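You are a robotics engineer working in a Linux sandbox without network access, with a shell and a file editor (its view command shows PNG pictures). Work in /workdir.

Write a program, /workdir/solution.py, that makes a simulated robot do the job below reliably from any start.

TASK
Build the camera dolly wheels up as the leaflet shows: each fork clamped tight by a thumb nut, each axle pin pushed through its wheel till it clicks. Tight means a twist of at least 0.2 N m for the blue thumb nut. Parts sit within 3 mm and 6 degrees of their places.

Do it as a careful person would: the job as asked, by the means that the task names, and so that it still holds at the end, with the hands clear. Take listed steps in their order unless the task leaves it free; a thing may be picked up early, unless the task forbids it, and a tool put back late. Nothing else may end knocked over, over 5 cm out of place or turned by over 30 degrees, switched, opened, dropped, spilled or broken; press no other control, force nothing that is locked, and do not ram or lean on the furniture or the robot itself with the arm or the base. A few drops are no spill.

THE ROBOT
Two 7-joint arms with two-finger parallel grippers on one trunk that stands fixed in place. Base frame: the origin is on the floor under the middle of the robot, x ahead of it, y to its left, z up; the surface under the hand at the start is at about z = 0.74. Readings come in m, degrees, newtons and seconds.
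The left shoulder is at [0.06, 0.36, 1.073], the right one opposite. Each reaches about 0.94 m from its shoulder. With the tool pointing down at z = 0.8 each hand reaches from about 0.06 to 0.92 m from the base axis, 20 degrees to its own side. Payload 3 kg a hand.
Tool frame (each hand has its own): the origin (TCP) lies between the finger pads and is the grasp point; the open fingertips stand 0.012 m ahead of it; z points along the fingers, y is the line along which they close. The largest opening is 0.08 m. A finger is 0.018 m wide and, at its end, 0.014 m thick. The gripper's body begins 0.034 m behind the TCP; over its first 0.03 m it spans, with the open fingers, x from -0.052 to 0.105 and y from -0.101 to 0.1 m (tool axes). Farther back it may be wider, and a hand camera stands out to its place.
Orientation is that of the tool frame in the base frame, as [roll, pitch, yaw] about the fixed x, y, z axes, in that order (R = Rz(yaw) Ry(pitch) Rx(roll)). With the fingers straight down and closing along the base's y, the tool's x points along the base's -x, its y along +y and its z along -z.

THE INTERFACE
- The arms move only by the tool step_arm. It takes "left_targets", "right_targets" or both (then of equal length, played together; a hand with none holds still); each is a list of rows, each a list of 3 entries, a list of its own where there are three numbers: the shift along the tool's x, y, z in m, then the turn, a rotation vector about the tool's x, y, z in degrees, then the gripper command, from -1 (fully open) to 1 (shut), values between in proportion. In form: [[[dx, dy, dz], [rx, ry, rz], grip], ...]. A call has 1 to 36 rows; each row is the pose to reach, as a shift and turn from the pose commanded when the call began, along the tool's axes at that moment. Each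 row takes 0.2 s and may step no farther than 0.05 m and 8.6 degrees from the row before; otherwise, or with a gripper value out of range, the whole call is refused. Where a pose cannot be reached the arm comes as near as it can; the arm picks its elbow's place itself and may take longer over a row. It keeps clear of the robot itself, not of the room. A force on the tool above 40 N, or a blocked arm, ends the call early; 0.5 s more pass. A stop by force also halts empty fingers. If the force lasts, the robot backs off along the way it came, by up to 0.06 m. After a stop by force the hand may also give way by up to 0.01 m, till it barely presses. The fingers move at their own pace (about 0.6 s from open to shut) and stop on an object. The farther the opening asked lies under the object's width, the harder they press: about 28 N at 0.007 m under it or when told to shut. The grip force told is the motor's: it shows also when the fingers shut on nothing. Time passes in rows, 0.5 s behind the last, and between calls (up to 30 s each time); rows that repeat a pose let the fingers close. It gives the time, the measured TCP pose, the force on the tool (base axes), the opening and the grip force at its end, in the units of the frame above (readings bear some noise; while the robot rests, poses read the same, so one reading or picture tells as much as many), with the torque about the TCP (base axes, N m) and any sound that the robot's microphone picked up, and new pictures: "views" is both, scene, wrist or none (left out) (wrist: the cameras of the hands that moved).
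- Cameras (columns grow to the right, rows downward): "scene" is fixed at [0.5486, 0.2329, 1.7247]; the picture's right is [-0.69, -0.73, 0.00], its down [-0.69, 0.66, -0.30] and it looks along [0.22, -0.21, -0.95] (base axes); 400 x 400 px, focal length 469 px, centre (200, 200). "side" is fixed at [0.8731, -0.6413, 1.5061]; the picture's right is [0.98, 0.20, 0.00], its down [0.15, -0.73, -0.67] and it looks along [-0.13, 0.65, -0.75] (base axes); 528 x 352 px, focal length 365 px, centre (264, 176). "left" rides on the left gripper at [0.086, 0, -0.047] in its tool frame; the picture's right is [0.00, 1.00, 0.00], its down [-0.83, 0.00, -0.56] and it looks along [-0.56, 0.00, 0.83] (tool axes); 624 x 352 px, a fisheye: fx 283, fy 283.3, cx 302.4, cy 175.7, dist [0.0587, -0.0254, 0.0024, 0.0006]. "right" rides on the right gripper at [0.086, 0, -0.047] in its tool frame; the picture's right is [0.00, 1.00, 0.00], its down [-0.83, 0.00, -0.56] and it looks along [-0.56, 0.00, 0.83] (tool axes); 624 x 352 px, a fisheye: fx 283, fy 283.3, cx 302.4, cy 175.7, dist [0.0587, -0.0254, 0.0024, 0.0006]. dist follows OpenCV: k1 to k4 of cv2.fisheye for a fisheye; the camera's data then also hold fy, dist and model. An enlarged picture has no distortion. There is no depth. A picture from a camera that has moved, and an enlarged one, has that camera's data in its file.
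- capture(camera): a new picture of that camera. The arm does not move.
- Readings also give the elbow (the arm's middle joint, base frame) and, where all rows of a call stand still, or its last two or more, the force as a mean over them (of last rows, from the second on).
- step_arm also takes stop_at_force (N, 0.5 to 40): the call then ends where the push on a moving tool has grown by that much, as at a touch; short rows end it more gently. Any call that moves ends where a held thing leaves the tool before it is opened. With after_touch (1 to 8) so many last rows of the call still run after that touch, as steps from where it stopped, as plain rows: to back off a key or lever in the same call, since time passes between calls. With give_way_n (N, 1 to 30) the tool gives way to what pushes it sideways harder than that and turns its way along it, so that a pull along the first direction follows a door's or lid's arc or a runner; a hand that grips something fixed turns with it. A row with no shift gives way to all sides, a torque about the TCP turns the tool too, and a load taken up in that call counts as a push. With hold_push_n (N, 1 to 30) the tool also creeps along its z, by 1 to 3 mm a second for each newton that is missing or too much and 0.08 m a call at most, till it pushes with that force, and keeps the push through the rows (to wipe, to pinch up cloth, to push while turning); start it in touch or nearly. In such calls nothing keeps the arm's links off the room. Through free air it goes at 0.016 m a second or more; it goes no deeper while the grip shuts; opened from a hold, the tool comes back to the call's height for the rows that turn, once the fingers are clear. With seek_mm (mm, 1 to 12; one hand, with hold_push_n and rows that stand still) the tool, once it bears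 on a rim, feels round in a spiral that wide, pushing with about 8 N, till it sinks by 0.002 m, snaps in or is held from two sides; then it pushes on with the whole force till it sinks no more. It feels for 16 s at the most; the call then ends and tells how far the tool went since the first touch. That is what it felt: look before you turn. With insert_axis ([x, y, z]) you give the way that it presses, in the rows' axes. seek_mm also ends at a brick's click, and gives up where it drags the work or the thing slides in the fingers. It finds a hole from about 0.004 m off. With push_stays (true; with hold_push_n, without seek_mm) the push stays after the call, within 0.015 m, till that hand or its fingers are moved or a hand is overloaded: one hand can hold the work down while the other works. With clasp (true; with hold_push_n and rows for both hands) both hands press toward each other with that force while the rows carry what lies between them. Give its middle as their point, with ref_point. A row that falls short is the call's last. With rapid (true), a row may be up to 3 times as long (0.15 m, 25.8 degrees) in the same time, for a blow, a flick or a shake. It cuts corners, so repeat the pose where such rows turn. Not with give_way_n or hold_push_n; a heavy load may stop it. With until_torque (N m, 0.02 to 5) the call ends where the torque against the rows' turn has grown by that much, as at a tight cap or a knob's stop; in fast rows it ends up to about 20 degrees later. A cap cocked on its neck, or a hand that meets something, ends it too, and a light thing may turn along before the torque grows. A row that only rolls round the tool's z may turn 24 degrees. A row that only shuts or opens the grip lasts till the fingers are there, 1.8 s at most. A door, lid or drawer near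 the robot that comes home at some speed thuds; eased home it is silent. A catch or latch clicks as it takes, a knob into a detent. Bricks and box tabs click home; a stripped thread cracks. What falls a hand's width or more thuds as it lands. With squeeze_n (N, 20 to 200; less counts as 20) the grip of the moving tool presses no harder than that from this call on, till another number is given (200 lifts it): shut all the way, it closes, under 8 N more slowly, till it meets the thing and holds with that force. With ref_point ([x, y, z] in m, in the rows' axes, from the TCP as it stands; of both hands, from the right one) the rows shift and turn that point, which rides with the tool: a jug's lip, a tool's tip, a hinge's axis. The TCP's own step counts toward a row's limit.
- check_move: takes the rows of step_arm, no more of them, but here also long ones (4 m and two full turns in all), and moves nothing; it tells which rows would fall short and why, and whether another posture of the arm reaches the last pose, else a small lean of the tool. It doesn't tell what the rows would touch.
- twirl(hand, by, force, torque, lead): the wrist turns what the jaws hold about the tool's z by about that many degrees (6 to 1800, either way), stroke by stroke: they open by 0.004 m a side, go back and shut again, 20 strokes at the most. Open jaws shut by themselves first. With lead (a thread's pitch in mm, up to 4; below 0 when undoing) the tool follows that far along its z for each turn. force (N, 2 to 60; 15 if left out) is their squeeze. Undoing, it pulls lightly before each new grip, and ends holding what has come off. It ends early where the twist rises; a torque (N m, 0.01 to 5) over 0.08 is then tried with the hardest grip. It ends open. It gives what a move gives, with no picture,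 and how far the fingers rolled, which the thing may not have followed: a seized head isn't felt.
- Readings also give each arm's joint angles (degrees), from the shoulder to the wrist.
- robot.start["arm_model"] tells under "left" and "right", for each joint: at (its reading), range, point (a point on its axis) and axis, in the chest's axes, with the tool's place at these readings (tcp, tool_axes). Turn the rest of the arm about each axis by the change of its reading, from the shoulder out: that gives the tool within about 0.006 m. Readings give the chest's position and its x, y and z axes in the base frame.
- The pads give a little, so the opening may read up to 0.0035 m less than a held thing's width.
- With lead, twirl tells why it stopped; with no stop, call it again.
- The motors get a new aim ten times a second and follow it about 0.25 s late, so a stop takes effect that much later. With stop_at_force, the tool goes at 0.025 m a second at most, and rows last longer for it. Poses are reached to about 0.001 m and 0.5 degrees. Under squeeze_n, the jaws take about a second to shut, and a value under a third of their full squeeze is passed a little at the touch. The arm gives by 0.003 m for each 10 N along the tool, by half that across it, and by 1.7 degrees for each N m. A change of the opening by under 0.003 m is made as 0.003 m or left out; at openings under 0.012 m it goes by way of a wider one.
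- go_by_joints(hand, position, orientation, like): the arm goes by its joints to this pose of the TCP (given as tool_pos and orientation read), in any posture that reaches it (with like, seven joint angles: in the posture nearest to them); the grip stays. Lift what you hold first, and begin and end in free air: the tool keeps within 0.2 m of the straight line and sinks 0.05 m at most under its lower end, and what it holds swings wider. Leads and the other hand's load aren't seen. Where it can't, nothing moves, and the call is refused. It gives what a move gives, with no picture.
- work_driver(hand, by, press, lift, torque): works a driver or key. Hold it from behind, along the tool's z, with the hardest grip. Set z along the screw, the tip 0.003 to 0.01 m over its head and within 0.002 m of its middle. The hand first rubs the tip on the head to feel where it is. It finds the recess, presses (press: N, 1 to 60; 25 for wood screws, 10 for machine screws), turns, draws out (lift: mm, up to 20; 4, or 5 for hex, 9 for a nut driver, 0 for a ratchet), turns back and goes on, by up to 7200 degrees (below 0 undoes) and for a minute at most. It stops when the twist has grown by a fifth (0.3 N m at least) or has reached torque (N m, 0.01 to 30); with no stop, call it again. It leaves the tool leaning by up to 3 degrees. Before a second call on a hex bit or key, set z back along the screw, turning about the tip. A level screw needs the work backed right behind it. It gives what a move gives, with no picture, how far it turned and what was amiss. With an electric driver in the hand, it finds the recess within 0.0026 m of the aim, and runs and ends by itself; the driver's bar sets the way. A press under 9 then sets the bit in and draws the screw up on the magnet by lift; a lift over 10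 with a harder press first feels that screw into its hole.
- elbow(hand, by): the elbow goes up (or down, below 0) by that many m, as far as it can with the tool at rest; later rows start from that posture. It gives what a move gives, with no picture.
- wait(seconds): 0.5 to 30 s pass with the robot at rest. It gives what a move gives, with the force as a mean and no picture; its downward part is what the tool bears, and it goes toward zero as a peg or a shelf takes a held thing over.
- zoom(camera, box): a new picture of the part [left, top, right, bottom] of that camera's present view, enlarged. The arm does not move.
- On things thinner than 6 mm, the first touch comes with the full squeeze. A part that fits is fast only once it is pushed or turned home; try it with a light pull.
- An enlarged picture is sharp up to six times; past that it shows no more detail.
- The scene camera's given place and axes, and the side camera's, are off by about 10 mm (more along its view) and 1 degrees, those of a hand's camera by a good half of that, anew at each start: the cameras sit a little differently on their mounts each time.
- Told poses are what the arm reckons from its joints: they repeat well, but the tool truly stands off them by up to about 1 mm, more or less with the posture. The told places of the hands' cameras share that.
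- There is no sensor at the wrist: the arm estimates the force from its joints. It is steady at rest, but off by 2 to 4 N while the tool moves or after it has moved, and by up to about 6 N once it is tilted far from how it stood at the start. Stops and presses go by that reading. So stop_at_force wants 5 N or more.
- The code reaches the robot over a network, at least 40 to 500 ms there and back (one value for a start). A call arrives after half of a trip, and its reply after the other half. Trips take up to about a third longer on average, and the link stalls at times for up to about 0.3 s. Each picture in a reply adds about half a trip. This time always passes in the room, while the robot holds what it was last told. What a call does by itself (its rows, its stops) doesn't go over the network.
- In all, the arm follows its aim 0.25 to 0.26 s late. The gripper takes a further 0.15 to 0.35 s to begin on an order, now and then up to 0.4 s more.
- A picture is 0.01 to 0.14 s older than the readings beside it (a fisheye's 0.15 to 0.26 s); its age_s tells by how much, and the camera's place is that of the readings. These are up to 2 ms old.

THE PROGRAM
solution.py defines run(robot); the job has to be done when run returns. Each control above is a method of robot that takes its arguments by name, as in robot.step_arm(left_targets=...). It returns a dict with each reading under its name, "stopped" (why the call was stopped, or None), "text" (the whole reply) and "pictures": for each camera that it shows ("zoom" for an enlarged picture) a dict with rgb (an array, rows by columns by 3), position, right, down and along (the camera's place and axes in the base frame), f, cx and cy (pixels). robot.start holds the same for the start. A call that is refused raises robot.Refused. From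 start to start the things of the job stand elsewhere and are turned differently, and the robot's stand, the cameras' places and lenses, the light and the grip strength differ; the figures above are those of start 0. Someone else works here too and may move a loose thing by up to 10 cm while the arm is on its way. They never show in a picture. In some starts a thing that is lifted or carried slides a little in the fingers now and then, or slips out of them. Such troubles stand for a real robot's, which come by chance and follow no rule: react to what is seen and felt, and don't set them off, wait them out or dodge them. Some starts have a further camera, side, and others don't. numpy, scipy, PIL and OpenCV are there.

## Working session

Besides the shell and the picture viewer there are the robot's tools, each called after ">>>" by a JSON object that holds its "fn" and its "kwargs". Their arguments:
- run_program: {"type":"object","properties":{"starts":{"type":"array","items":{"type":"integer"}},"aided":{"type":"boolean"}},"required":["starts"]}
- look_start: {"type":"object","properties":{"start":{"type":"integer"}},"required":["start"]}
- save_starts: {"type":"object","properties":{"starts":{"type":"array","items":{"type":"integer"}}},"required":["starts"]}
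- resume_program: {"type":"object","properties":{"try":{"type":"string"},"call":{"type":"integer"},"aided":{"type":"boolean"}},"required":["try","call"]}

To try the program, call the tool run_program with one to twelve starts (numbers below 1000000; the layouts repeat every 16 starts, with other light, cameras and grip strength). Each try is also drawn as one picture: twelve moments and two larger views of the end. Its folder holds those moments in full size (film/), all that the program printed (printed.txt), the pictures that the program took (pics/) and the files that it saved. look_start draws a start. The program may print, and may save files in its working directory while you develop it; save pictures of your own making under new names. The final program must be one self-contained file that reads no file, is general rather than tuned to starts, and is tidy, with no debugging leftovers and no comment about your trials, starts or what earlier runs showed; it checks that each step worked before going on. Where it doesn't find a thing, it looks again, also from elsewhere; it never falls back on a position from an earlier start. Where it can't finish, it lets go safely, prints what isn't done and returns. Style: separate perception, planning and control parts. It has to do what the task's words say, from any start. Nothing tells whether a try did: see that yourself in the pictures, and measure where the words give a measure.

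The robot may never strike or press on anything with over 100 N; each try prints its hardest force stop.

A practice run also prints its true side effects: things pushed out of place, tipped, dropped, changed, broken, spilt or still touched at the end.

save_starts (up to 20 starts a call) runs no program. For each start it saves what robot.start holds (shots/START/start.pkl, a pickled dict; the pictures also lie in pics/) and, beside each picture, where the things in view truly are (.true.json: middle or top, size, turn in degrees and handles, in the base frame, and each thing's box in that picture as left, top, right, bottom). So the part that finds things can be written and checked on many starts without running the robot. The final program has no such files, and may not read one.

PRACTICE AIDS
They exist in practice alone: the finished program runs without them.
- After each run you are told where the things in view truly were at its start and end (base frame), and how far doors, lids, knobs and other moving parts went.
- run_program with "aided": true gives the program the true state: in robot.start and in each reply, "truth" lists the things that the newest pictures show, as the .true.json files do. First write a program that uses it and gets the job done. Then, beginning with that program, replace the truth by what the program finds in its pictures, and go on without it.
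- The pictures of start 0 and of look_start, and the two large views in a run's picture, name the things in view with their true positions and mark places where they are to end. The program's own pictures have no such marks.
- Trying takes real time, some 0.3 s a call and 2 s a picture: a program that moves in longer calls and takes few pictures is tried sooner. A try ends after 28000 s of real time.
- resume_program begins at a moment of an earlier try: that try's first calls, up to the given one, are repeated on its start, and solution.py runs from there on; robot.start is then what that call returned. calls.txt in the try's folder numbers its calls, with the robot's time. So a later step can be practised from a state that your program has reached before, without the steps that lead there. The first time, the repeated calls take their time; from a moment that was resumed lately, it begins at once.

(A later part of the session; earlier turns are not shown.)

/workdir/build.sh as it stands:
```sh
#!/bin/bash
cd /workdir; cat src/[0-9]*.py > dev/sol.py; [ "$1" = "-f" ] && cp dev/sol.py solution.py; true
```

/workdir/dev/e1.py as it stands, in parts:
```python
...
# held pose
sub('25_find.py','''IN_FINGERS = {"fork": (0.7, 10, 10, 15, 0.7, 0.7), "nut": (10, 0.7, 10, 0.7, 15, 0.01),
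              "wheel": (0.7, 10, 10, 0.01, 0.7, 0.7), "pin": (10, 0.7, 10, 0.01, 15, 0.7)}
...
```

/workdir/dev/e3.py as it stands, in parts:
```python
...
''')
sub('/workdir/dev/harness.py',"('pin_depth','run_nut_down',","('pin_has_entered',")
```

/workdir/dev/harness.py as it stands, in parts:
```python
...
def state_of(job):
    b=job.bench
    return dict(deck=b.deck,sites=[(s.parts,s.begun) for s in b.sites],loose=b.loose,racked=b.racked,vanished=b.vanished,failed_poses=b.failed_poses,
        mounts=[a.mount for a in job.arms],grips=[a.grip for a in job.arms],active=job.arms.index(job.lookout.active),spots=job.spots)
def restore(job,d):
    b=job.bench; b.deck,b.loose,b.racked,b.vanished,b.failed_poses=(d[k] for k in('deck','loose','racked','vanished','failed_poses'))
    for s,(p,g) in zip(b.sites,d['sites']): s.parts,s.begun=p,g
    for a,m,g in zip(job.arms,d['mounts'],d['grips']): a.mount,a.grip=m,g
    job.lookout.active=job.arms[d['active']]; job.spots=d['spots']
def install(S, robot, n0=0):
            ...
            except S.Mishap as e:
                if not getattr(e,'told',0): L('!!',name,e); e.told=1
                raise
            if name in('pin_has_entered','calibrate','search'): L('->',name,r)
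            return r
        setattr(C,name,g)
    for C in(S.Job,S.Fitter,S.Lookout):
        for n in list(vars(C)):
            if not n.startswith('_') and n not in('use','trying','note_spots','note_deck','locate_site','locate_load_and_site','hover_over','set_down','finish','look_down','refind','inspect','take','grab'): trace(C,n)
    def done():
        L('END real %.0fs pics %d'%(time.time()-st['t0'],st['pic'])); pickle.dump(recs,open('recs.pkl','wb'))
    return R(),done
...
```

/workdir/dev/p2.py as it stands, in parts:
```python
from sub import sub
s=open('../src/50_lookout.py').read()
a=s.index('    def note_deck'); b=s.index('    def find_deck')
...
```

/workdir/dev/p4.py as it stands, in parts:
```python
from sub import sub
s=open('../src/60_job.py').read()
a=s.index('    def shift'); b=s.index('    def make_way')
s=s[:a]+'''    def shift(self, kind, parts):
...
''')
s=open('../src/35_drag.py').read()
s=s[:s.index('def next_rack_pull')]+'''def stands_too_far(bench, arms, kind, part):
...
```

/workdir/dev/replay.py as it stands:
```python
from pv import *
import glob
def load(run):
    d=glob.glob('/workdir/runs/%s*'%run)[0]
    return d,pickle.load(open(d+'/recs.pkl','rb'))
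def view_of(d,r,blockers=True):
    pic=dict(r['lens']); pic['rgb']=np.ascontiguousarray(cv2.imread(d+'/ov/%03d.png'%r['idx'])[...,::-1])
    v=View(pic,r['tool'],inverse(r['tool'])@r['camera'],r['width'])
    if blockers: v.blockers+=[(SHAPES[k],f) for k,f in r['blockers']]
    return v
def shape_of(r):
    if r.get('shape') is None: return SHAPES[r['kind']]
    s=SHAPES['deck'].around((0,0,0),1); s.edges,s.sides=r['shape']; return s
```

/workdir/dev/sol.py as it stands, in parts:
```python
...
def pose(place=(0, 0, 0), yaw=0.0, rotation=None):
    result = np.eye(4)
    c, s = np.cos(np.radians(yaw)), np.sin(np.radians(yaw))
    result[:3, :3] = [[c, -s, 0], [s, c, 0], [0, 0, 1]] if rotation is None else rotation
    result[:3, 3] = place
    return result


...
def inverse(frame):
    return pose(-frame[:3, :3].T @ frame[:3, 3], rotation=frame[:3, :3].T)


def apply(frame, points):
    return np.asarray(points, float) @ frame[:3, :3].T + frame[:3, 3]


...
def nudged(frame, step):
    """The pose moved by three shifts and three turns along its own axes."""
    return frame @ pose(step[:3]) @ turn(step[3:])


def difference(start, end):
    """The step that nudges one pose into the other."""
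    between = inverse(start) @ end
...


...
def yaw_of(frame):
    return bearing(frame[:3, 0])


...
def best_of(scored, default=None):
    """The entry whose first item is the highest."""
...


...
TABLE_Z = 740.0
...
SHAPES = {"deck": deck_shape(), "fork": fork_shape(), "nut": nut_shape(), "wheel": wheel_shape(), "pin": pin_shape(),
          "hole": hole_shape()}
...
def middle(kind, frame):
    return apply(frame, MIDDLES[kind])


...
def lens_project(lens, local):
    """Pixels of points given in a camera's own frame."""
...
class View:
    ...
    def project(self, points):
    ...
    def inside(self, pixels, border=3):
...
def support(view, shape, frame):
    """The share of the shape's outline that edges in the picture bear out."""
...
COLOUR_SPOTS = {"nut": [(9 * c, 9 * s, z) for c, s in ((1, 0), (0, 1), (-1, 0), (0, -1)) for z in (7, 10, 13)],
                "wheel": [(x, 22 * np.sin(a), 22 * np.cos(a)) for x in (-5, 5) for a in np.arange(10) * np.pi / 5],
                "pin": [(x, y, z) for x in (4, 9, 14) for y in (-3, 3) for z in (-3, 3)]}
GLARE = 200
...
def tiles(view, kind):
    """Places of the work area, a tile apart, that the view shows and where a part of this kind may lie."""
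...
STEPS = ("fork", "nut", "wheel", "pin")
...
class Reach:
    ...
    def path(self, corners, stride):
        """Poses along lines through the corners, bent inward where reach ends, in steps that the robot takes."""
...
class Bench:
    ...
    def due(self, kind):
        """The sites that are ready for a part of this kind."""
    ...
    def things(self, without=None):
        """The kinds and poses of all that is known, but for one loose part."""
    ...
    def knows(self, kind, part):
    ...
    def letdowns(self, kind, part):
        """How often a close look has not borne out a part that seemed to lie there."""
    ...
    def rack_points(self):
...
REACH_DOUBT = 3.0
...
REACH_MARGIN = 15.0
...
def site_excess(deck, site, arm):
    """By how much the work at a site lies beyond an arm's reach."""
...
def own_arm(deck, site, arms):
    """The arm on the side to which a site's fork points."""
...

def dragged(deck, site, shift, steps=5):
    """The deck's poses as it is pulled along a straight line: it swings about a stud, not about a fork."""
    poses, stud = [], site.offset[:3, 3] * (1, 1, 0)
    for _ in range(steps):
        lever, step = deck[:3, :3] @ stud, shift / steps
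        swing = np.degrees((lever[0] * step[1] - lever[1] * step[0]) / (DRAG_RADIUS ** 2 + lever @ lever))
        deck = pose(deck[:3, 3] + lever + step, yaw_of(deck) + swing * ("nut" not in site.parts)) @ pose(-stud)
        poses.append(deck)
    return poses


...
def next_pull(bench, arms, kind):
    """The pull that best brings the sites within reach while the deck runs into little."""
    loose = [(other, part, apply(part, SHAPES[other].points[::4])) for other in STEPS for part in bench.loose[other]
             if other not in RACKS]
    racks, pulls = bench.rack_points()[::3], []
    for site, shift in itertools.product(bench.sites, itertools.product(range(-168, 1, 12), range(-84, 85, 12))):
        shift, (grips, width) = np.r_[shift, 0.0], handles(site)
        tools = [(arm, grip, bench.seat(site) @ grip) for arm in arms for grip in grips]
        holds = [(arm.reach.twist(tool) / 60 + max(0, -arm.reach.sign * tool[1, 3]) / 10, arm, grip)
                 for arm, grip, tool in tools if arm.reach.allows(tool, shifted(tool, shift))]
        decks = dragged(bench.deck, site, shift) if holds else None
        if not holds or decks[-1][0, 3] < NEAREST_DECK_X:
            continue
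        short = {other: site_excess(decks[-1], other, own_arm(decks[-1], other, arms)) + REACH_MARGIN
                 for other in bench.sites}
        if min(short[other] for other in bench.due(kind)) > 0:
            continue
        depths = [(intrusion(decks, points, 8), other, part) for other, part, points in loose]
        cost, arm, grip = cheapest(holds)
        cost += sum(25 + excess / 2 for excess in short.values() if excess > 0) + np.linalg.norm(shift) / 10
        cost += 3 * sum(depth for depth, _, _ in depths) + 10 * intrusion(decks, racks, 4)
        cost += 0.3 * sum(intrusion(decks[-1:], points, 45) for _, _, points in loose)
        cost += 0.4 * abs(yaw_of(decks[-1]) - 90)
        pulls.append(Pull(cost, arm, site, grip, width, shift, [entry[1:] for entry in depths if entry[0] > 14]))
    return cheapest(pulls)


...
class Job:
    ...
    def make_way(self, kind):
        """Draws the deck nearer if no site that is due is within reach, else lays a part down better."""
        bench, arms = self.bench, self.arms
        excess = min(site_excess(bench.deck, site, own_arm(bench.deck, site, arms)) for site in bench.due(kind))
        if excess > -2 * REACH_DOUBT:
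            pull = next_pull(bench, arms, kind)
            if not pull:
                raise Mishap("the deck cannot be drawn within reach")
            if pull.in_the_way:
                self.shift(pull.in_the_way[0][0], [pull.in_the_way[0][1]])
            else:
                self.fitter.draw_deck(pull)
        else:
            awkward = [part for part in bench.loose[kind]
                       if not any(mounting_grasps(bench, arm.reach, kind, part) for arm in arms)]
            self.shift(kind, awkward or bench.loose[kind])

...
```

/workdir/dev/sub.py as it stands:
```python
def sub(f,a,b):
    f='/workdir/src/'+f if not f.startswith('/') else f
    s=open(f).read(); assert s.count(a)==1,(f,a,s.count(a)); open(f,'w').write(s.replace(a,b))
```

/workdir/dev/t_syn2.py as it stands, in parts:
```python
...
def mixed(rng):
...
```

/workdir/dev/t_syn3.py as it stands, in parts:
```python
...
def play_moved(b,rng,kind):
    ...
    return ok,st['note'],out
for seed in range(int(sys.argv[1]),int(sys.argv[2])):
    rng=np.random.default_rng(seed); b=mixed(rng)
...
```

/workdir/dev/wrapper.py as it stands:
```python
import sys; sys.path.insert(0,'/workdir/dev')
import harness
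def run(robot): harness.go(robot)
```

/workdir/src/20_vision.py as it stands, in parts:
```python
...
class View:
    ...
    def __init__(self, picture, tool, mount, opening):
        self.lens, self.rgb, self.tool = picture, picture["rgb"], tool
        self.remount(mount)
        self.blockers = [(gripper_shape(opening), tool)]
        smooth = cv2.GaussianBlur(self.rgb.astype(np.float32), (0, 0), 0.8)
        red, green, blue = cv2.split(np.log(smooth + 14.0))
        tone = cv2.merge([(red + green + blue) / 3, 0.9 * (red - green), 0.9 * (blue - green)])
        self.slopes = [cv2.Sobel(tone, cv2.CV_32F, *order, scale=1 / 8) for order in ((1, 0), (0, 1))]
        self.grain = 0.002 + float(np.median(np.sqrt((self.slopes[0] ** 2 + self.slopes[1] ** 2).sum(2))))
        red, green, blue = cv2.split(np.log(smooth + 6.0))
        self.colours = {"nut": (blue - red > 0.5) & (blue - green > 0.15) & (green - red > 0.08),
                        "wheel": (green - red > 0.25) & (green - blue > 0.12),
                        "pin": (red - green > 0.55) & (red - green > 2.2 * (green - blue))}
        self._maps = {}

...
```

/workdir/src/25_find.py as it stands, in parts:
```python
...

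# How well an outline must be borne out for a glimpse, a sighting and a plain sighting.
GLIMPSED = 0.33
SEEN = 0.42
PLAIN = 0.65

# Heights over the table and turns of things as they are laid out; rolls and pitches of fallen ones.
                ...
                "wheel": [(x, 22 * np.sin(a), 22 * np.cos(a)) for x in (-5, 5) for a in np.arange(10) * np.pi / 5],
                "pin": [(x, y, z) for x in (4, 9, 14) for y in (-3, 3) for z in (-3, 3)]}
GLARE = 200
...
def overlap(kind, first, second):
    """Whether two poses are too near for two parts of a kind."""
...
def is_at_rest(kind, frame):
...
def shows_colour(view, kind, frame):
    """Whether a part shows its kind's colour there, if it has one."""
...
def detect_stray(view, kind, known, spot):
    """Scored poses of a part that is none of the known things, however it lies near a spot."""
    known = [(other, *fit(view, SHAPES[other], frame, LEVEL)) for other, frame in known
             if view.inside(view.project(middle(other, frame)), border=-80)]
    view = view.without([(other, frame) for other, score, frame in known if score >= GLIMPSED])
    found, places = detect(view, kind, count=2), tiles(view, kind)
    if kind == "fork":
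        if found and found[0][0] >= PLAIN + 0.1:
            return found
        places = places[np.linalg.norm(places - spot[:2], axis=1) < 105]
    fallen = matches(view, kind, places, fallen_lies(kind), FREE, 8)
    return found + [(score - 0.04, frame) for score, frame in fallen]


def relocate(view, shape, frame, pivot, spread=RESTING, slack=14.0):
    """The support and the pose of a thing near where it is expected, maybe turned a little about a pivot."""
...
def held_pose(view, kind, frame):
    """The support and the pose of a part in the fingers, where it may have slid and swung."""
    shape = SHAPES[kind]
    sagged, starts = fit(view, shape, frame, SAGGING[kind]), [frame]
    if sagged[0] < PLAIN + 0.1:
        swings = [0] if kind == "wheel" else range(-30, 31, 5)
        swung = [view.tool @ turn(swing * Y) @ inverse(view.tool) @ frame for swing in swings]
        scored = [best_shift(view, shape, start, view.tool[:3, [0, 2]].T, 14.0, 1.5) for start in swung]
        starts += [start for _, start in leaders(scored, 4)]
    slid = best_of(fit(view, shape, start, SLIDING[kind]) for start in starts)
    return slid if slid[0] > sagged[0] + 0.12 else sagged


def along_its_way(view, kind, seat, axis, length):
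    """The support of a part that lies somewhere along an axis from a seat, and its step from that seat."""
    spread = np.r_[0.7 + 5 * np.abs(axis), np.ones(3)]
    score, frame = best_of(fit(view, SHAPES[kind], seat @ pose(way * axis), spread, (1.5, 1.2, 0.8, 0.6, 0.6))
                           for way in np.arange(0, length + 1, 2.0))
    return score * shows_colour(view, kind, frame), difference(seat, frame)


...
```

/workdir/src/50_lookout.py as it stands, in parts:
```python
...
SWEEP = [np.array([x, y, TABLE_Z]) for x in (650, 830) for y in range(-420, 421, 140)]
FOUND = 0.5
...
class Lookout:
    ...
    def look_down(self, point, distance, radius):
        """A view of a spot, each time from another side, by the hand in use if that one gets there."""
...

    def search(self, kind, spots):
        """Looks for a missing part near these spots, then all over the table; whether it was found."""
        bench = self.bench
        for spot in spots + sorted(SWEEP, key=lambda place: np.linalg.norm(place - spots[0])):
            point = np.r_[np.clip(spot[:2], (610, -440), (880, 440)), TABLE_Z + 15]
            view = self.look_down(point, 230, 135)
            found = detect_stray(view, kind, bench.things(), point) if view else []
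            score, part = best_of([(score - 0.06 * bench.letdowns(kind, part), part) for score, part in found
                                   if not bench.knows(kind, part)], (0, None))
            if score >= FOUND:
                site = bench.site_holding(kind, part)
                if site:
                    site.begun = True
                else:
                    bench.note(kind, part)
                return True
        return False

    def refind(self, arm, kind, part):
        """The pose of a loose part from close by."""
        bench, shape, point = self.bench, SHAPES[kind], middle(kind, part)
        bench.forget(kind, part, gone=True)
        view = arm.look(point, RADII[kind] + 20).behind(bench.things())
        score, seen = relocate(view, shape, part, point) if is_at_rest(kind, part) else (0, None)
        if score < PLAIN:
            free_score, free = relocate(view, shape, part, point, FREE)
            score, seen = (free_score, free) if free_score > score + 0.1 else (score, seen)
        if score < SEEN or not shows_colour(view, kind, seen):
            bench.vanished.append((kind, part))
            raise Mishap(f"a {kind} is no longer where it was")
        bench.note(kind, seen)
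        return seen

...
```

```bash
cd /workdir; grep -nE "search|detect_stray" runs/035_start44/log.txt | cut -c1-220; python3 mont.py m1.png 3 520 runs/035_start44/ov/008.jpg runs/035_start44/ov/015.jpg runs/035_start44/ov/085.jpg
```

```text
102:  89.8 #31 == search pin 
104: 122.5 #33 detect_stray p15 pin 0.4s 
106: 125.5 #35 detect_stray p16 pin 0.1s 
108: 130.0 #37 detect_stray p17 pin 0.2s 
110: 134.6 #39 detect_stray p18 pin 0.1s 
113: 141.3 #42 detect_stray p19 pin 0.2s 
115: 144.7 #44 detect_stray p20 pin 5.2s 0.72[ 775.1 -335.6  755.5]/-75/t0 0.60[ 760.5 -314.8  765.2]/127/t52 0.35[ 778.5 -344.7  753.8]/118/t26
116: 144.7 #44 -> search True
153: 187.3 #65 == search fork 
155: 197.4 #67 detect_stray p26 fork 4.2s 0.84[590.7 -15.4 755. ]/114/t0 0.14[568.   33.6 755. ]/-64/t0
156: 197.4 #67 -> search True
959:1324.3 #651 == search pin 
961:1338.0 #653 detect_stray p85 pin 4.9s 0.47[ 816.8 -321.4  755.5]/-69/t0 0.59[ 822.7 -322.1  752.1]/-77/t2 0.41[ 790.1 -327.9  780.9]/177/t48
962:1338.0 #653 -> search True
```

View /workdir/m1.png

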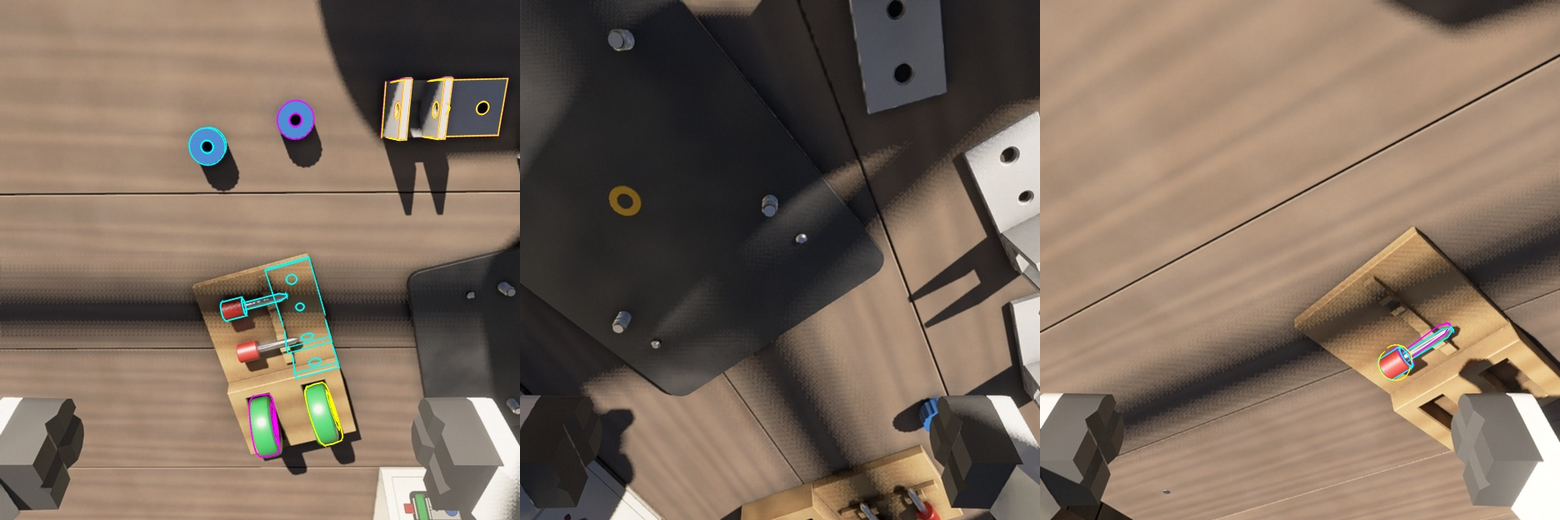

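```bash
cd /workdir/dev; cat > t_pin2.py <<'E'
from replay import *
d,recs=load('035_start44')
ims=[]
for idx in(8,20,85):
    r=[r for r in recs if r['idx']==idx and r['kind']=='pin'][0]; v=view_of(d,r)
    for p in((819,-331,757),(780,-341,757)):
        c,rw=v.project(np.array(p,float)).astype(int); 
        if v.inside(np.array([c,rw])):
            px=v.rgb[rw-4:rw+5:4,c-4:c+5:4].reshape(-1,3); L=np.log(px+6.); print(idx,p,px[::2].tolist(),(L[:,0]-L[:,1])[::2].round(2),(L[:,1]-L[:,2])[::2].round(2))
    im=v.rgb.copy(); m=v.colours['pin']; im2=im.copy(); im2[m]=(0,255,255)
    c,rw=v.project(np.array((800,-320,757.))).astype(int); a,b=np.clip([rw-110,c-110],0,404)
    ims.append(np.vstack([cv2.resize(x[a:a+220,b:b+220],None,fx=2,fy=2) for x in(im,im2)]))
    print(tiles(v,'pin'))
cv2.imwrite('../m1.png',np.hstack(ims)[...,::-1])
E
python3 t_pin2.py
```

```text
8 (819, -331, 757) [[232, 104, 94], [156, 131, 108], [176, 121, 113], [239, 161, 153], [130, 122, 109]] [0.77 0.17 0.36 0.38 0.06] [0.1  0.18 0.07 0.05 0.11]
8 (780, -341, 757) [[76, 27, 23], [61, 53, 49], [207, 200, 200], [165, 53, 50], [118, 98, 79]] [0.91 0.13 0.03 1.06 0.18] [0.13 0.07 0.   0.05 0.2 ]
[[ 748. -352.]
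 [ 792. -352.]
 [ 836. -352.]]
20 (819, -331, 757) [[88, 67, 56], [152, 132, 115], [76, 69, 80], [47, 15, 15], [49, 15, 11]] [0.25 0.14 0.09 0.93 0.96] [ 0.16  0.13 -0.14  0.    0.21]
20 (780, -341, 757) [[88, 89, 98], [53, 29, 24], [70, 51, 47], [54, 29, 31], [54, 10, 7]] [-0.01  0.52  0.29  0.54  1.32] [-0.09  0.15  0.07 -0.06  0.21]
[[ 748. -308.]
 [ 792. -352.]
 [ 792. -308.]
 [ 836. -352.]]
85 (819, -331, 757) [[138, 56, 43], [171, 157, 145], [157, 135, 128], [255, 205, 196], [94, 72, 68]] [0.84 0.08 0.14 0.21 0.25] [0.24 0.08 0.05 0.04 0.05]
85 (780, -341, 757) [[70, 55, 46], [81, 64, 53], [76, 58, 47], [82, 61, 47], [100, 75, 54]] [0.22 0.22 0.25 0.27 0.27] [0.16 0.17 0.19 0.23 0.3 ]
[[ 792. -352.]
 [ 792. -308.]
 [ 836. -352.]]
```

View /workdir/m1.png

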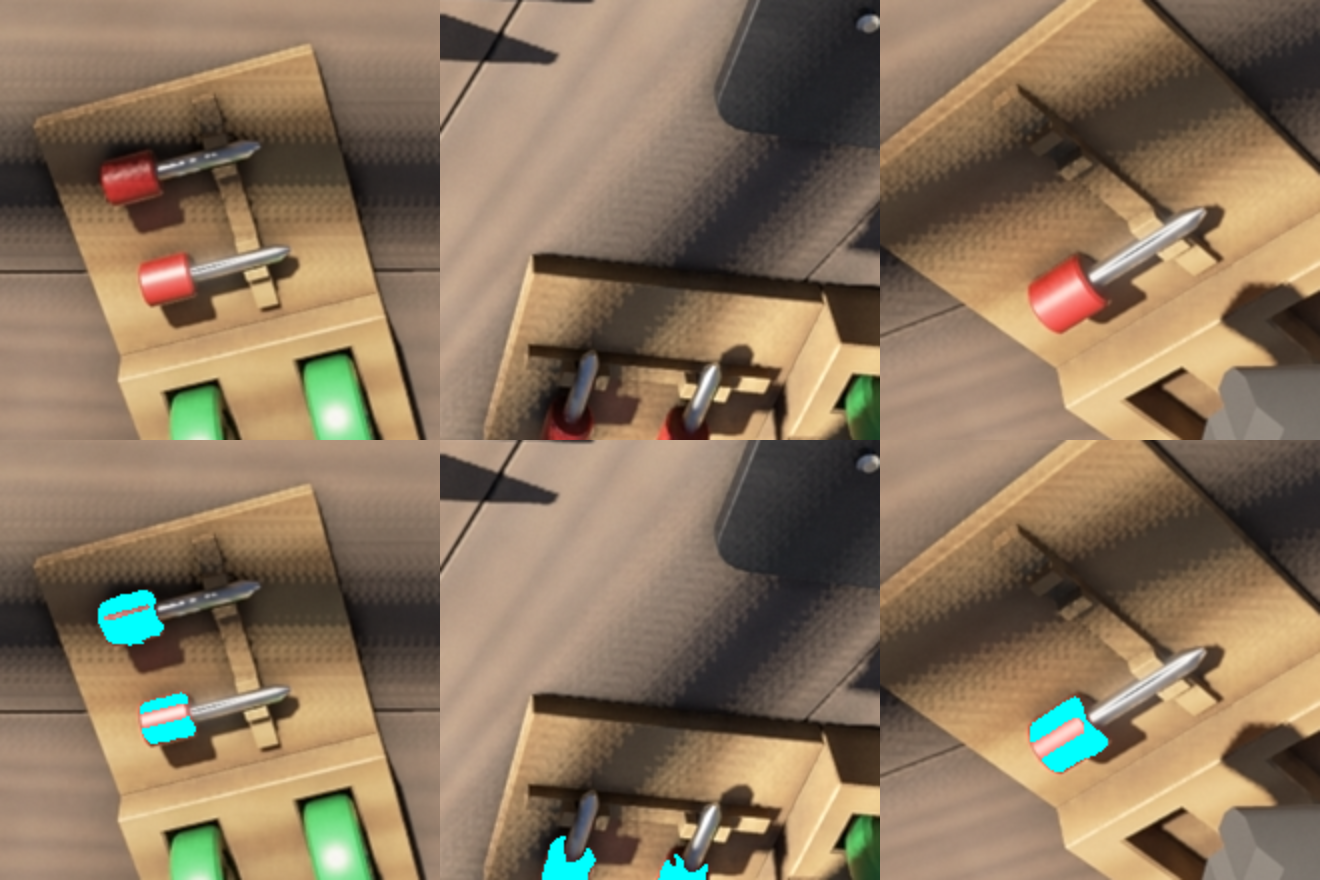

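```bash
cd /workdir/dev; cat > t_col.py <<'E'
from replay import *
import glob,os
ims=[]
for f in sorted(glob.glob('../runs/0[23]*/recs.pkl')):
    run=f.split('/')[2]; d,recs=load(run)
    for r in recs:
        if r['kind'] in COLOUR_SPOTS and r['name'] in('along_its_way','relocate','held_pose'):
            fr=nudged(r['args'][0],r['result'][1]) if r['name']=='along_its_way' else r['result'][1]
            if not os.path.exists(d+'/ov/%03d.png'%r['idx']): continue
            v=view_of(d,r); s=support(v,SHAPES[r['kind']],fr)
            px=v.project(apply(fr,COLOUR_SPOTS[r['kind']])); c,rw=px[v.inside(px)].astype(int).T
            gl=(v.rgb[rw,c].min(-1)>=GLARE).sum(); share=v.colours[r['kind']][rw,c].sum()/max(len(px)-gl,1)
            if s>.55 and share<.4:
                print(run,r['idx'],r['name'],r['kind'],'%.2f'%s,'share %.2f'%share,'glare',gl,np.median(v.rgb[rw,c],0))
                c,rw=v.project(middle(r['kind'],fr)).astype(int); a,b=np.clip([rw-100,c-100],0,424); im2=v.rgb.copy(); im2[v.colours[r['kind']]]=(255,0,255)
                ims.append(np.vstack([x[a:a+200,b:b+200] for x in(v.rgb,im2)]))
cv2.imwrite('../m1.png',np.hstack(ims[:9])[...,::-1])
E
timeout 550 python3 t_col.py
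```

```text
028_start34 61 along_its_way nut 0.80 share 0.20 glare 7 [247.5 242.5 242. ]
033_start41 40 along_its_way nut 0.83 share 0.25 glare 0 [138.  173.  224.5]
033_start42 40 held_pose nut 0.81 share 0.25 glare 4 [61.5 65.5 84. ]
033_start42 56 along_its_way nut 0.86 share 0.33 glare 0 [45.5 51.  73. ]
035_start55 36 along_its_way nut 0.87 share 0.20 glare 7 [238.5 236.5 238.5]
035_start55 40 along_its_way nut 0.84 share 0.33 glare 0 [126.5 161.5 200. ]
035_start55 46 held_pose nut 0.80 share 0.25 glare 0 [39.5 44.  55.5]
035_start55 47 along_its_way nut 0.80 share 0.25 glare 0 [130.5 166.5 207.5]
035_start55 52 along_its_way nut 0.81 share 0.00 glare 7 [247.5 244.  245.5]
```

View /workdir/m1.png

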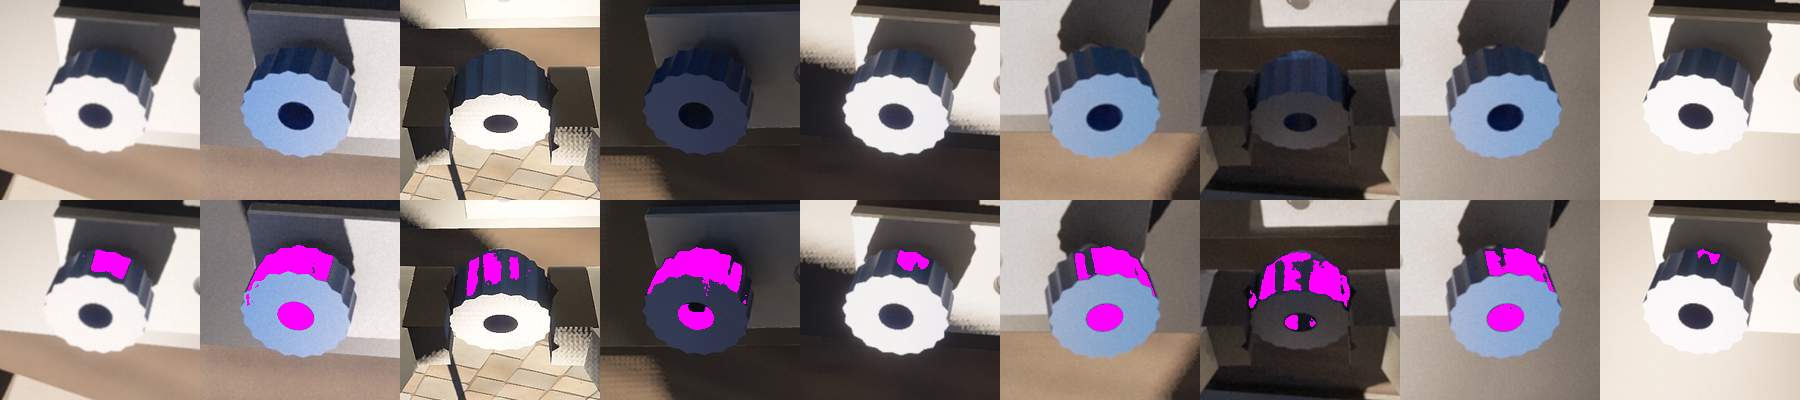

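```bash
cd /workdir/dev; cat > t_col2.py <<'E'
import cv2,numpy as np,glob
res=[]
for f in sorted(glob.glob('../runs/0[23]*/ov/*.png')):
    rgb=cv2.imread(f)[...,::-1]; r,g,b=cv2.split(np.log(cv2.GaussianBlur(rgb.astype(np.float32),(0,0),.8)+6))
    res.append((f,[np.mean((b-r>t)&(b-g>u)&(g-r>w)) for t,u,w in((.5,.15,.08),(.4,.15,.08),(.35,.15,.06),(.3,.12,.06))]))
a=np.array([x for _,x in res]); print(len(a)); print(np.percentile(a,[50,90,99,100],axis=0).round(3))
for i in np.argsort(-(a[:,2]-a[:,0]))[:12]: print(res[i][0],a[i].round(3))
E
python3 t_col2.py
```

```text
1229
[[0.004 0.006 0.007 0.01 ]
 [0.025 0.028 0.034 0.048]
 [0.115 0.116 0.117 0.122]
 [0.162 0.172 0.18  0.233]]
../runs/035_start43/ov/040.png [0.017 0.041 0.124 0.233]
../runs/035_start46/ov/042.png [0.014 0.061 0.102 0.212]
../runs/034_start3/ov/002.png [0.009 0.06  0.083 0.111]
../runs/028_start37/ov/030.png [0.014 0.026 0.076 0.143]
../runs/033_start41/ov/076.png [0.012 0.026 0.071 0.101]
../runs/035_start46/ov/072.png [0.01  0.024 0.062 0.099]
../runs/028_start37/ov/046.png [0.014 0.033 0.065 0.086]
../runs/033_start41/ov/018.png [0.014 0.042 0.064 0.095]
../runs/033_start40/ov/029.png [0.129 0.172 0.18  0.18 ]
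../runs/035_start43/ov/041.png [0.027 0.059 0.076 0.101]
../runs/035_start46/ov/071.png [0.011 0.02  0.061 0.092]
../runs/033_start41/ov/075.png [0.013 0.025 0.062 0.095]
```

```bash
cd /workdir/dev; python3 - <<'E'
from sub import sub
sub('20_vision.py','(blue - red > 0.5) & (blue - green > 0.15) & (green - red > 0.08)','(blue - red > 0.4) & (blue - green > 0.15) & (green - red > 0.06)')
sub('25_find.py','''# How well an outline must be borne out for a glimpse, a sighting and a plain sighting.
GLIMPSED = 0.33
SEEN = 0.42
PLAIN = 0.65
''','''# How well an outline must be borne out for a glimpse, a sighting, a plain one and one beyond doubt.
GLIMPSED = 0.33
SEEN = 0.42
PLAIN = 0.65
CERTAIN = 0.75
''')
sub('25_find.py','''"pin": [(x, y, z) for x in (4, 9, 14) for y in (-3, 3) for z in (-3, 3)]}''','''"pin": [(x, 6 * np.sin(a), 6 * np.cos(a)) for x in (4, 9, 14) for a in np.arange(8) * np.pi / 4]}''')
sub('25_find.py','found[0][0] >= PLAIN + 0.1','found[0][0] >= CERTAIN')
sub('25_find.py','sagged[0] < PLAIN + 0.1','sagged[0] < CERTAIN')
sub('25_find.py','''    return score * shows_colour(view, kind, frame), difference(seat, frame)''','''    return score * (score >= CERTAIN or shows_colour(view, kind, frame)), difference(seat, frame)''')
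sub('50_lookout.py','''        if score < SEEN or not shows_colour(view, kind, seen):''','''        if score < (SEEN if shows_colour(view, kind, seen) else CERTAIN):''')
sub('50_lookout.py','''        score, seen = relocate(view, shape, part, point) if is_at_rest(kind, part) else (0, None)''','''        score, seen = relocate(view, shape, part, point) if is_at_rest(kind, part) else (0, part)''')
sub('50_lookout.py','''    def search(self, kind, spots):
        """Looks for a missing part near these spots, then all over the table; whether it was found."""
        bench = self.bench
        for spot in spots + sorted(SWEEP, key=lambda place: np.linalg.norm(place - spots[0])):
            point = np.r_[np.clip(spot[:2], (610, -440), (880, 440)), TABLE_Z + 15]
            view = self.look_down(point, 230, 135)
            found = detect_stray(view, kind, bench.things(), point) if view else []
            score, part = best_of([(score - 0.06 * bench.letdowns(kind, part), part) for score, part in found
                                   if not bench.knows(kind, part)], (0, None))
            if score >= FOUND:
''','''    def stray_near(self, kind, spot):
        """The score and the pose of the likeliest part of a kind near a spot that is not known yet."""
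        bench, point = self.bench, np.r_[np.clip(spot[:2], (610, -440), (880, 440)), TABLE_Z + 15]
        view = self.look_down(point, 230, 135)
        found = detect_stray(view, kind, bench.things(), point) if view else []
        return best_of([(score - 0.06 * bench.letdowns(kind, part), part) for score, part in found
                        if not bench.knows(kind, part)], (0, None))

    def search(self, kind, spots):
        """Looks for a missing part near these spots, then all over the table; whether it was found."""
        bench = self.bench
        for spot in spots + sorted(SWEEP, key=lambda place: np.linalg.norm(place - spots[0])):
            score, part = first = self.stray_near(kind, spot)
            if SEEN <= score < CERTAIN:
                score, part = second = self.stray_near(kind, middle(kind, part))
                if score >= SEEN and overlap(kind, part, first[1]):
                    score, part = best_of([first, second])
            if score >= FOUND:
''')
E
cd ..; ./build.sh; cd dev; cat > t_np.py <<'E'
from t_syn3 import *
E
sed -i 's/^for seed in range(int(sys.argv\[1\]),int(sys.argv\[2\])):/for seed in range(*map(int,sys.argv[1:3])) if __name__=="__main__" else []:/' t_syn3.py; cat > t_np.py <<'E'
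from t_syn3 import *
for seed in(200,366):
    rng=np.random.default_rng(seed); b=mixed(rng); print(b.deck[:2,3],yaw_of(b.deck),[middle(k,p)[:2].round().tolist() for k in STEPS[:2] for p in b.loose[k]])
    print(play_moved(b,rng,STEPS[seed%4])); arms=[A('left'),A('right')]
    print([(s.name,s.parts,round(site_excess(b.deck,s,own_arm(b.deck,s,arms)))) for s in b.sites],[middle(k,p)[:2].round().tolist() for k in STEPS[:2] for p in b.loose[k]])
E
python3 t_np.py
```

```text
[803.62 -55.52] 65.77831342337575 [[602.0, 11.0], [611.0, 133.0], [618.0, -101.0], [618.0, -221.0], [640.0, 295.0], [696.0, 169.0], [645.0, -362.0], [746.0, -378.0]]
(False, 'fork->[588. 202.]/87', ['f', 'f', 'PULL(697,-43/56 hit0 rack0)', 'f', 'NOPULL'])
[('near left', ['fork'], -67), ('near right', ['fork'], -143), ('far left', [], 49), ('far right', ['fork'], -79)] [[618.0, -221.0], [640.0, 295.0], [696.0, 169.0], [645.0, -362.0], [746.0, -378.0]]
[802.87 -55.59] 69.0536301265932 [[611.0, 21.0], [596.0, 171.0], [617.0, -106.0], [644.0, -219.0], [608.0, 287.0], [654.0, 278.0], [636.0, -368.0], [699.0, -303.0]]
(False, '', ['f', 'f', 'PULL(675,-17/52 hit0 rack0)', 'f', 'NOPULL'])
[('near left', ['fork'], -82), ('near right', ['fork'], -147), ('far left', [], 31), ('far right', ['fork'], -97)] [[596.0, 171.0], [608.0, 287.0], [654.0, 278.0], [636.0, -368.0], [699.0, -303.0]]
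```

```bash
cd /workdir/dev; python3 - <<'E'
from sub import sub
sub('35_drag.py','itertools.product(range(-168, 1, 12), range(-84, 85, 12))','itertools.product(range(-168, 49, 12), range(-84, 85, 12))')
sub('35_drag.py','''def dragged(deck''','''def least_excess(deck, sites, arms):
    """By how much the nearest of these sites lies beyond the reach of its own arm."""
    return min(site_excess(deck, site, own_arm(deck, site, arms)) for site in sites)


def dragged(deck''')
sub('35_drag.py','''    racks, pulls = bench.rack_points()[::3], []
''','''    racks, at_present, pulls = bench.rack_points()[::3], least_excess(bench.deck, bench.due(kind), arms), []
''')
sub('35_drag.py','''        short = {other: site_excess(decks[-1], other, own_arm(decks[-1], other, arms)) + REACH_MARGIN
                 for other in bench.sites}
        if min(short[other] for other in bench.due(kind)) > 0:
            continue
''','''        short = {other: least_excess(decks[-1], [other], arms) + REACH_MARGIN for other in bench.sites}
        still_short = min(short[other] for other in bench.due(kind))
        if still_short - REACH_MARGIN > at_present - 5:
            continue
''')
sub('35_drag.py','''        cost += 0.4 * abs(yaw_of(decks[-1]) - 90)
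''','''        askew = abs(yaw_of(decks[-1]) - 90)
        cost += 0.4 * askew + 0.1 * max(0, askew - 20) ** 2 + (still_short > 0) * (150 + 3 * still_short)
''')
sub('60_job.py','''        excess = min(site_excess(bench.deck, site, own_arm(bench.deck, site, arms)) for site in bench.due(kind))
        if excess > -2 * REACH_DOUBT:
''','''        if least_excess(bench.deck, bench.due(kind), arms) > -2 * REACH_DOUBT:
''')
E
cd ..; ./build.sh; awk 'length>120' dev/sol.py; cd dev; python3 t_np.py;  (timeout 500 python3 t_syn2.py 400 480 > ../o1.txt 2>&1 &) ; timeout 500 python3 t_syn2.py 500 580 > ../o2.txt 2>&1; sleep 5; cat ../o1.txt ../o2.txt | wc -l;  cat ../o1.txt ../o2.txt | grep -E "FAIL|SHIFT|Error|PULL.*PULL.*PULL|hit[1-9]|rack[1-9]" | cut -c1-250
```

```text
[803.62 -55.52] 65.77831342337575 [[602.0, 11.0], [611.0, 133.0], [618.0, -101.0], [618.0, -221.0], [640.0, 295.0], [696.0, 169.0], [645.0, -362.0], [746.0, -378.0]]
(True, 'fork->[588. 202.]/87', ['f', 'f', 'PULL(756,-58/63 hit0 rack0)', 'f', 'PULL(675,-13/76 hit0 rack0)', 'SHIFT:f[ 614. -193.]->[ 610. -238.]', 'f', 'n', 'n', 'n', 'n', 'w', 'w', 'w', 'w', 'p', 'p', 'p', 'p'])
[('near left', ['fork', 'nut', 'wheel', 'pin'], -134), ('near right', ['fork', 'nut', 'wheel', 'pin'], -154), ('far left', ['fork', 'nut', 'wheel', 'pin'], -19), ('far right', ['fork', 'nut', 'wheel', 'pin'], -63)] []
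[802.87 -55.59] 69.0536301265932 [[611.0, 21.0], [596.0, 171.0], [617.0, -106.0], [644.0, -219.0], [608.0, 287.0], [654.0, 278.0], [636.0, -368.0], [699.0, -303.0]]
(True, 'wheel->[857. 141.]/135', ['f', 'f', 'PULL(732,-60/64 hit0 rack0)', 'f', 'PULL(678,2/69 hit0 rack0)', 'f', 'n', 'n', 'n', 'n', 'w', 'w', 'w', 'w', 'p', 'p', 'p', 'p'])
[('near left', ['fork', 'nut', 'wheel', 'pin'], -134), ('near right', ['fork', 'nut', 'wheel', 'pin'], -142), ('far left', ['fork', 'nut', 'wheel', 'pin'], -17), ('far right', ['fork', 'nut', 'wheel', 'pin'], -63)] []
141
403 OK 791,-70/97 f f PULL(698,-30/101 hit4 rack0) f f n n n n w w w w p p p p
412 OK 763,-18/86 f f PULL(721,-4/77 hit0 rack0) f SHIFT:f[614. 104.]->[676. 404.] PULL(674,-28/90 hit0 rack0) f n n n n w w w w p p p p
416 OK 784,-70/94 f f PULL(727,-20/75 hit0 rack0) f PULL(673,-63/93 hit4 rack0) f n n n n w w w w p p p p
423 OK 805,12/71 f f PULL(669,65/90 hit2 rack0) f SHIFT:f[ 610. -184.]->[ 596. -174.] f n n n n w w w w p p p p
442 OK 809,-1/68 f f PULL(737,-25/68 hit0 rack0) f SHIFT:f[644. 116.]->[646. 404.] PULL(671,-36/84 hit0 rack0) f n n n n w w w w p p p p
456 OK 769,-11/85 f f PULL(697,-30/101 hit3 rack0) f f n n n n RACK w w w w p p p p
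508 OK 800,11/67 f f SHIFT:f[617. -74.]->[610.  88.] PULL(728,-11/67 hit0 rack0) f PULL(678,6/76 hit0 rack0) SHIFT:f[ 632. -178.]->[ 596. -204.] f n n n n w w w w p p p p
517 OK 790,-3/103 f f PULL(673,-41/88 hit2 rack0) f f n n n n w w w w p p p p
521 OK 778,-19/86 f f SHIFT:f[ 629. -170.]->[ 596. -234.] PULL(698,-66/108 hit3 rack0) f f n n n n w w w w p p p p
524 OK 766,-18/90 f f PULL(716,12/76 hit0 rack0) f SHIFT:f[620. 111.]->[616. 404.] PULL(696,15/79 hit0 rack0) f n n n n w w w w p p p p
531 OK 811,4/73 f f SHIFT:f[653. -66.]->[624. -24.] PULL(737,-49/78 hit0 rack0) f PULL(683,-20/84 hit0 rack0) SHIFT:f[ 624. -200.]->[624. 156.] f n n n n w w w w p p p p
537 OK 814,-73/86 f f PULL(729,-46/69 hit0 rack0) f SHIFT:f[615.  92.]->[646. 404.] PULL(670,-37/80 hit0 rack0) f n n n n w w w w p p p p
539 OK 807,-67/83 f f PULL(735,-10/62 hit0 rack0) f SHIFT:f[640. 118.]->[624. 156.] PULL(671,-34/79 hit0 rack0) f n n n n w w w w p p p p
541 OK 768,-8/83 f f PULL(713,-5/75 hit0 rack0) f PULL(672,-70/95 hit5 rack0) f n n n n w w w w p p p p
555 OK 811,-39/120 f PULL(714,-64/100 hit0 rack0) f f SHIFT:f[633. 143.]->[596. 174.] f n n n PULL(690,-52/100 hit0 rack0) n w w w w p p p p
558 OK 782,-22/82 f f PULL(728,-10/72 hit0 rack0) f SHIFT:f[603.  92.]->[624. 246.] PULL(678,-2/82 hit0 rack0) f n n n n w w w w p p p p
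```

```bash
cd /workdir/dev; cat > t_tab.py <<'E'
from pv import *
ims=[]
for k in range(16):
    p=pickle.load(open('../shots/%d/start.pkl'%k,'rb'))['pictures']['scene']
    C=pose(1000*np.array(p['position']),rotation=np.column_stack([p['right'],p['down'],p['along']])); im=np.ascontiguousarray(p['rgb'].copy())
    for x in(610,880):
        for y in range(-420,421,60):
            u=lens_project(p,apply(inverse(C),(x,y,740))); cv2.circle(im,tuple(u.astype(int).tolist()),2,(255,0,255),-1)
    ims.append(im)
cv2.imwrite('../m1.png',np.vstack([np.hstack(ims[i:i+4]) for i in range(0,16,4)])[...,::-1])
E
python3 t_tab.py
```

```text
(no output)
```

View /workdir/m1.png

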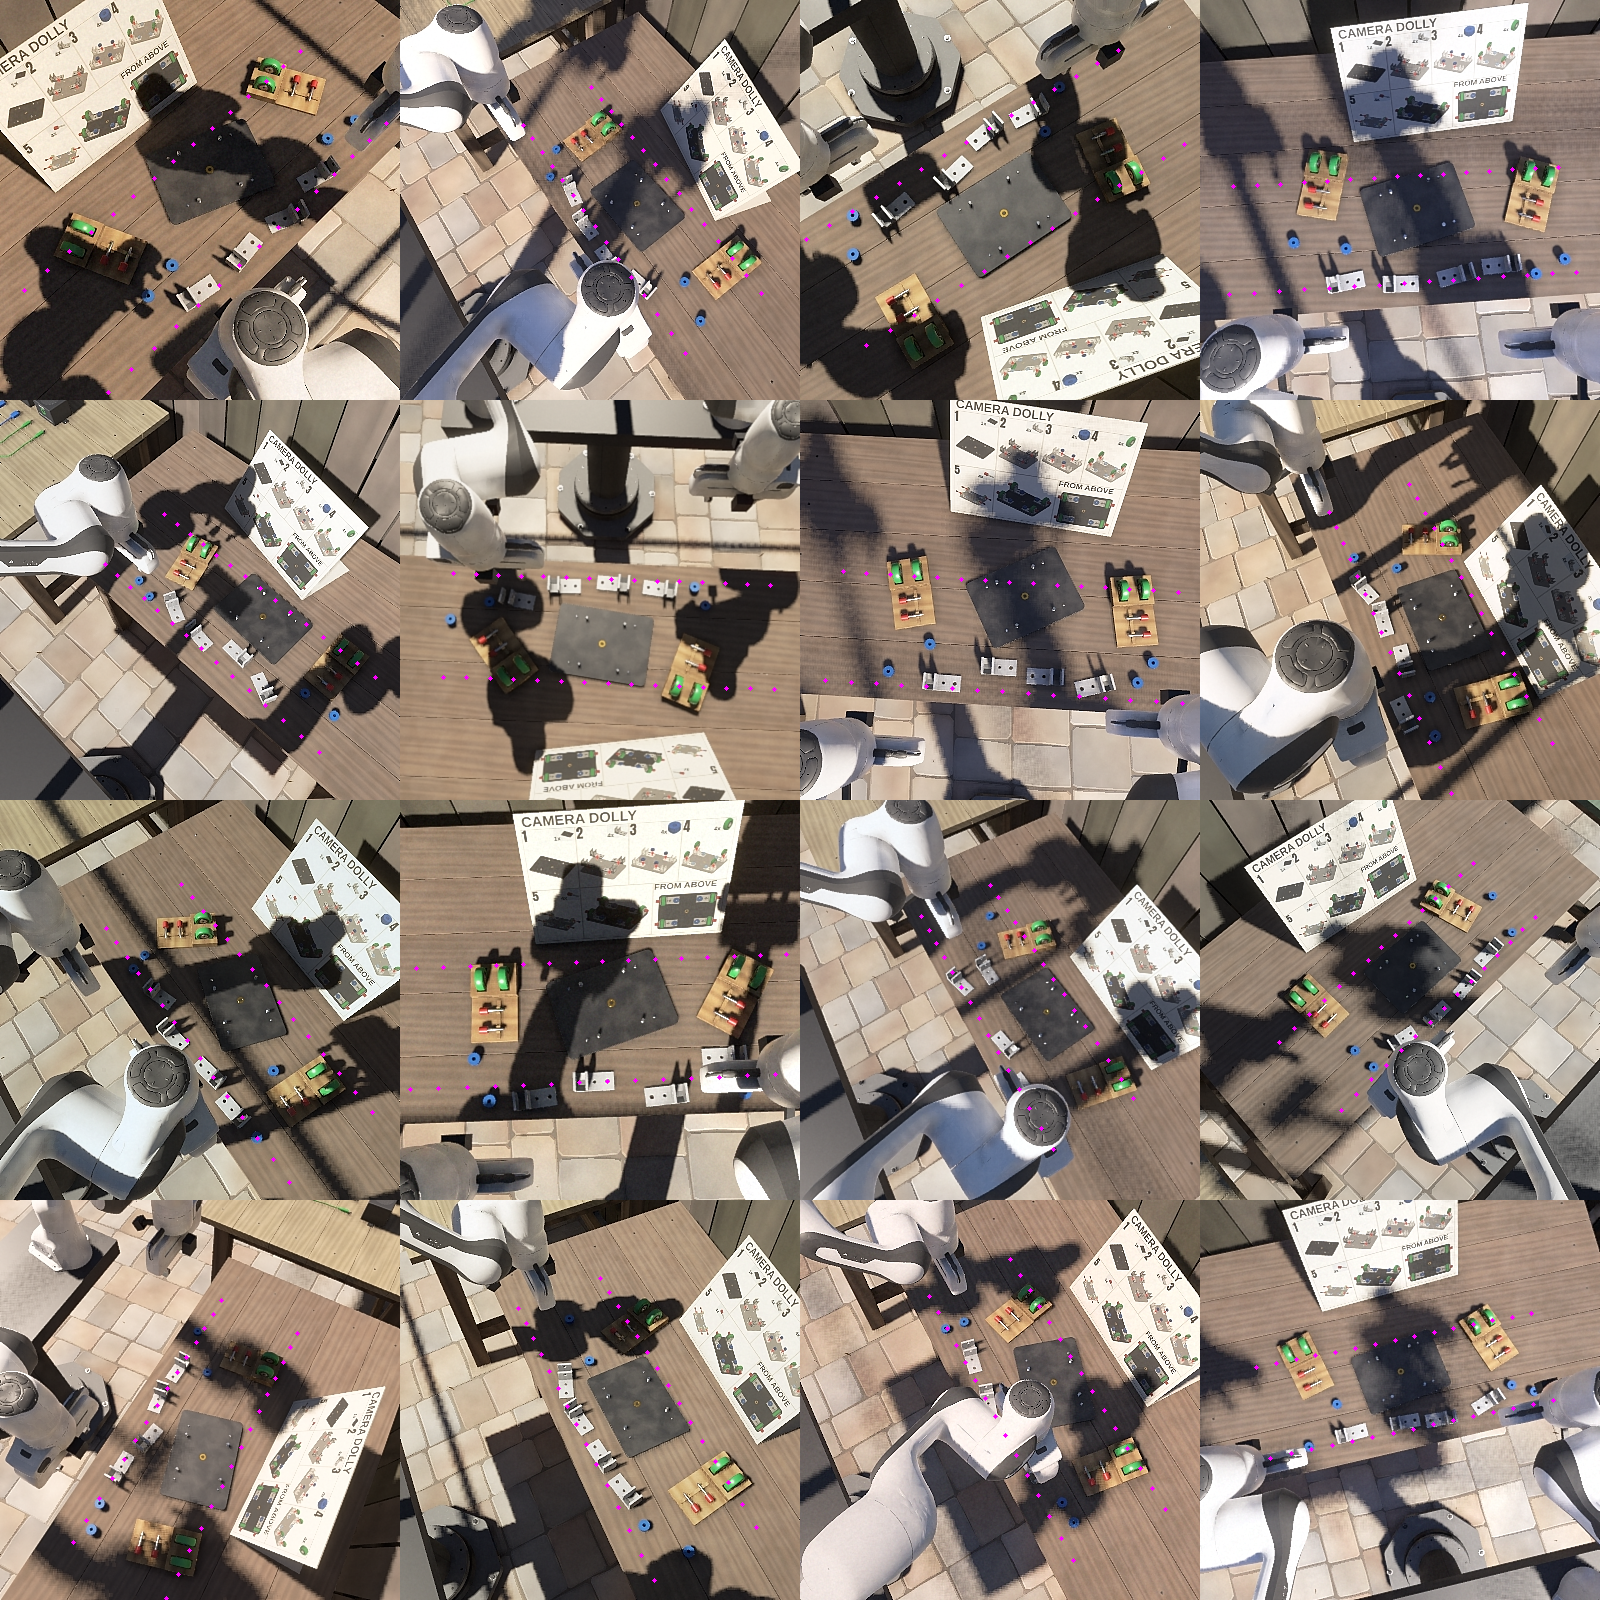

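```bash
cd /workdir; cp dev/wrapper.py solution.py; sed -i "s/'look_down','refind'/'look_down','stray_near','refind'/" dev/harness.py; python3 - <<'E'
import re
s=open('/workdir/dev/harness.py').read()
s=s.replace("failed_poses=b.failed_poses,","failed_poses=b.failed_poses,pulled_pins=b.pulled_pins,").replace("    for s,(p,g) in zip(b.sites","    b.pulled_pins=d.get('pulled_pins',[])\n    for s,(p,g) in zip(b.sites")
open('/workdir/dev/harness.py','w').write(s)
E
cp runs/036_start47/solution.py dev/sol_safe_036.py
```

```text
(no output)
```

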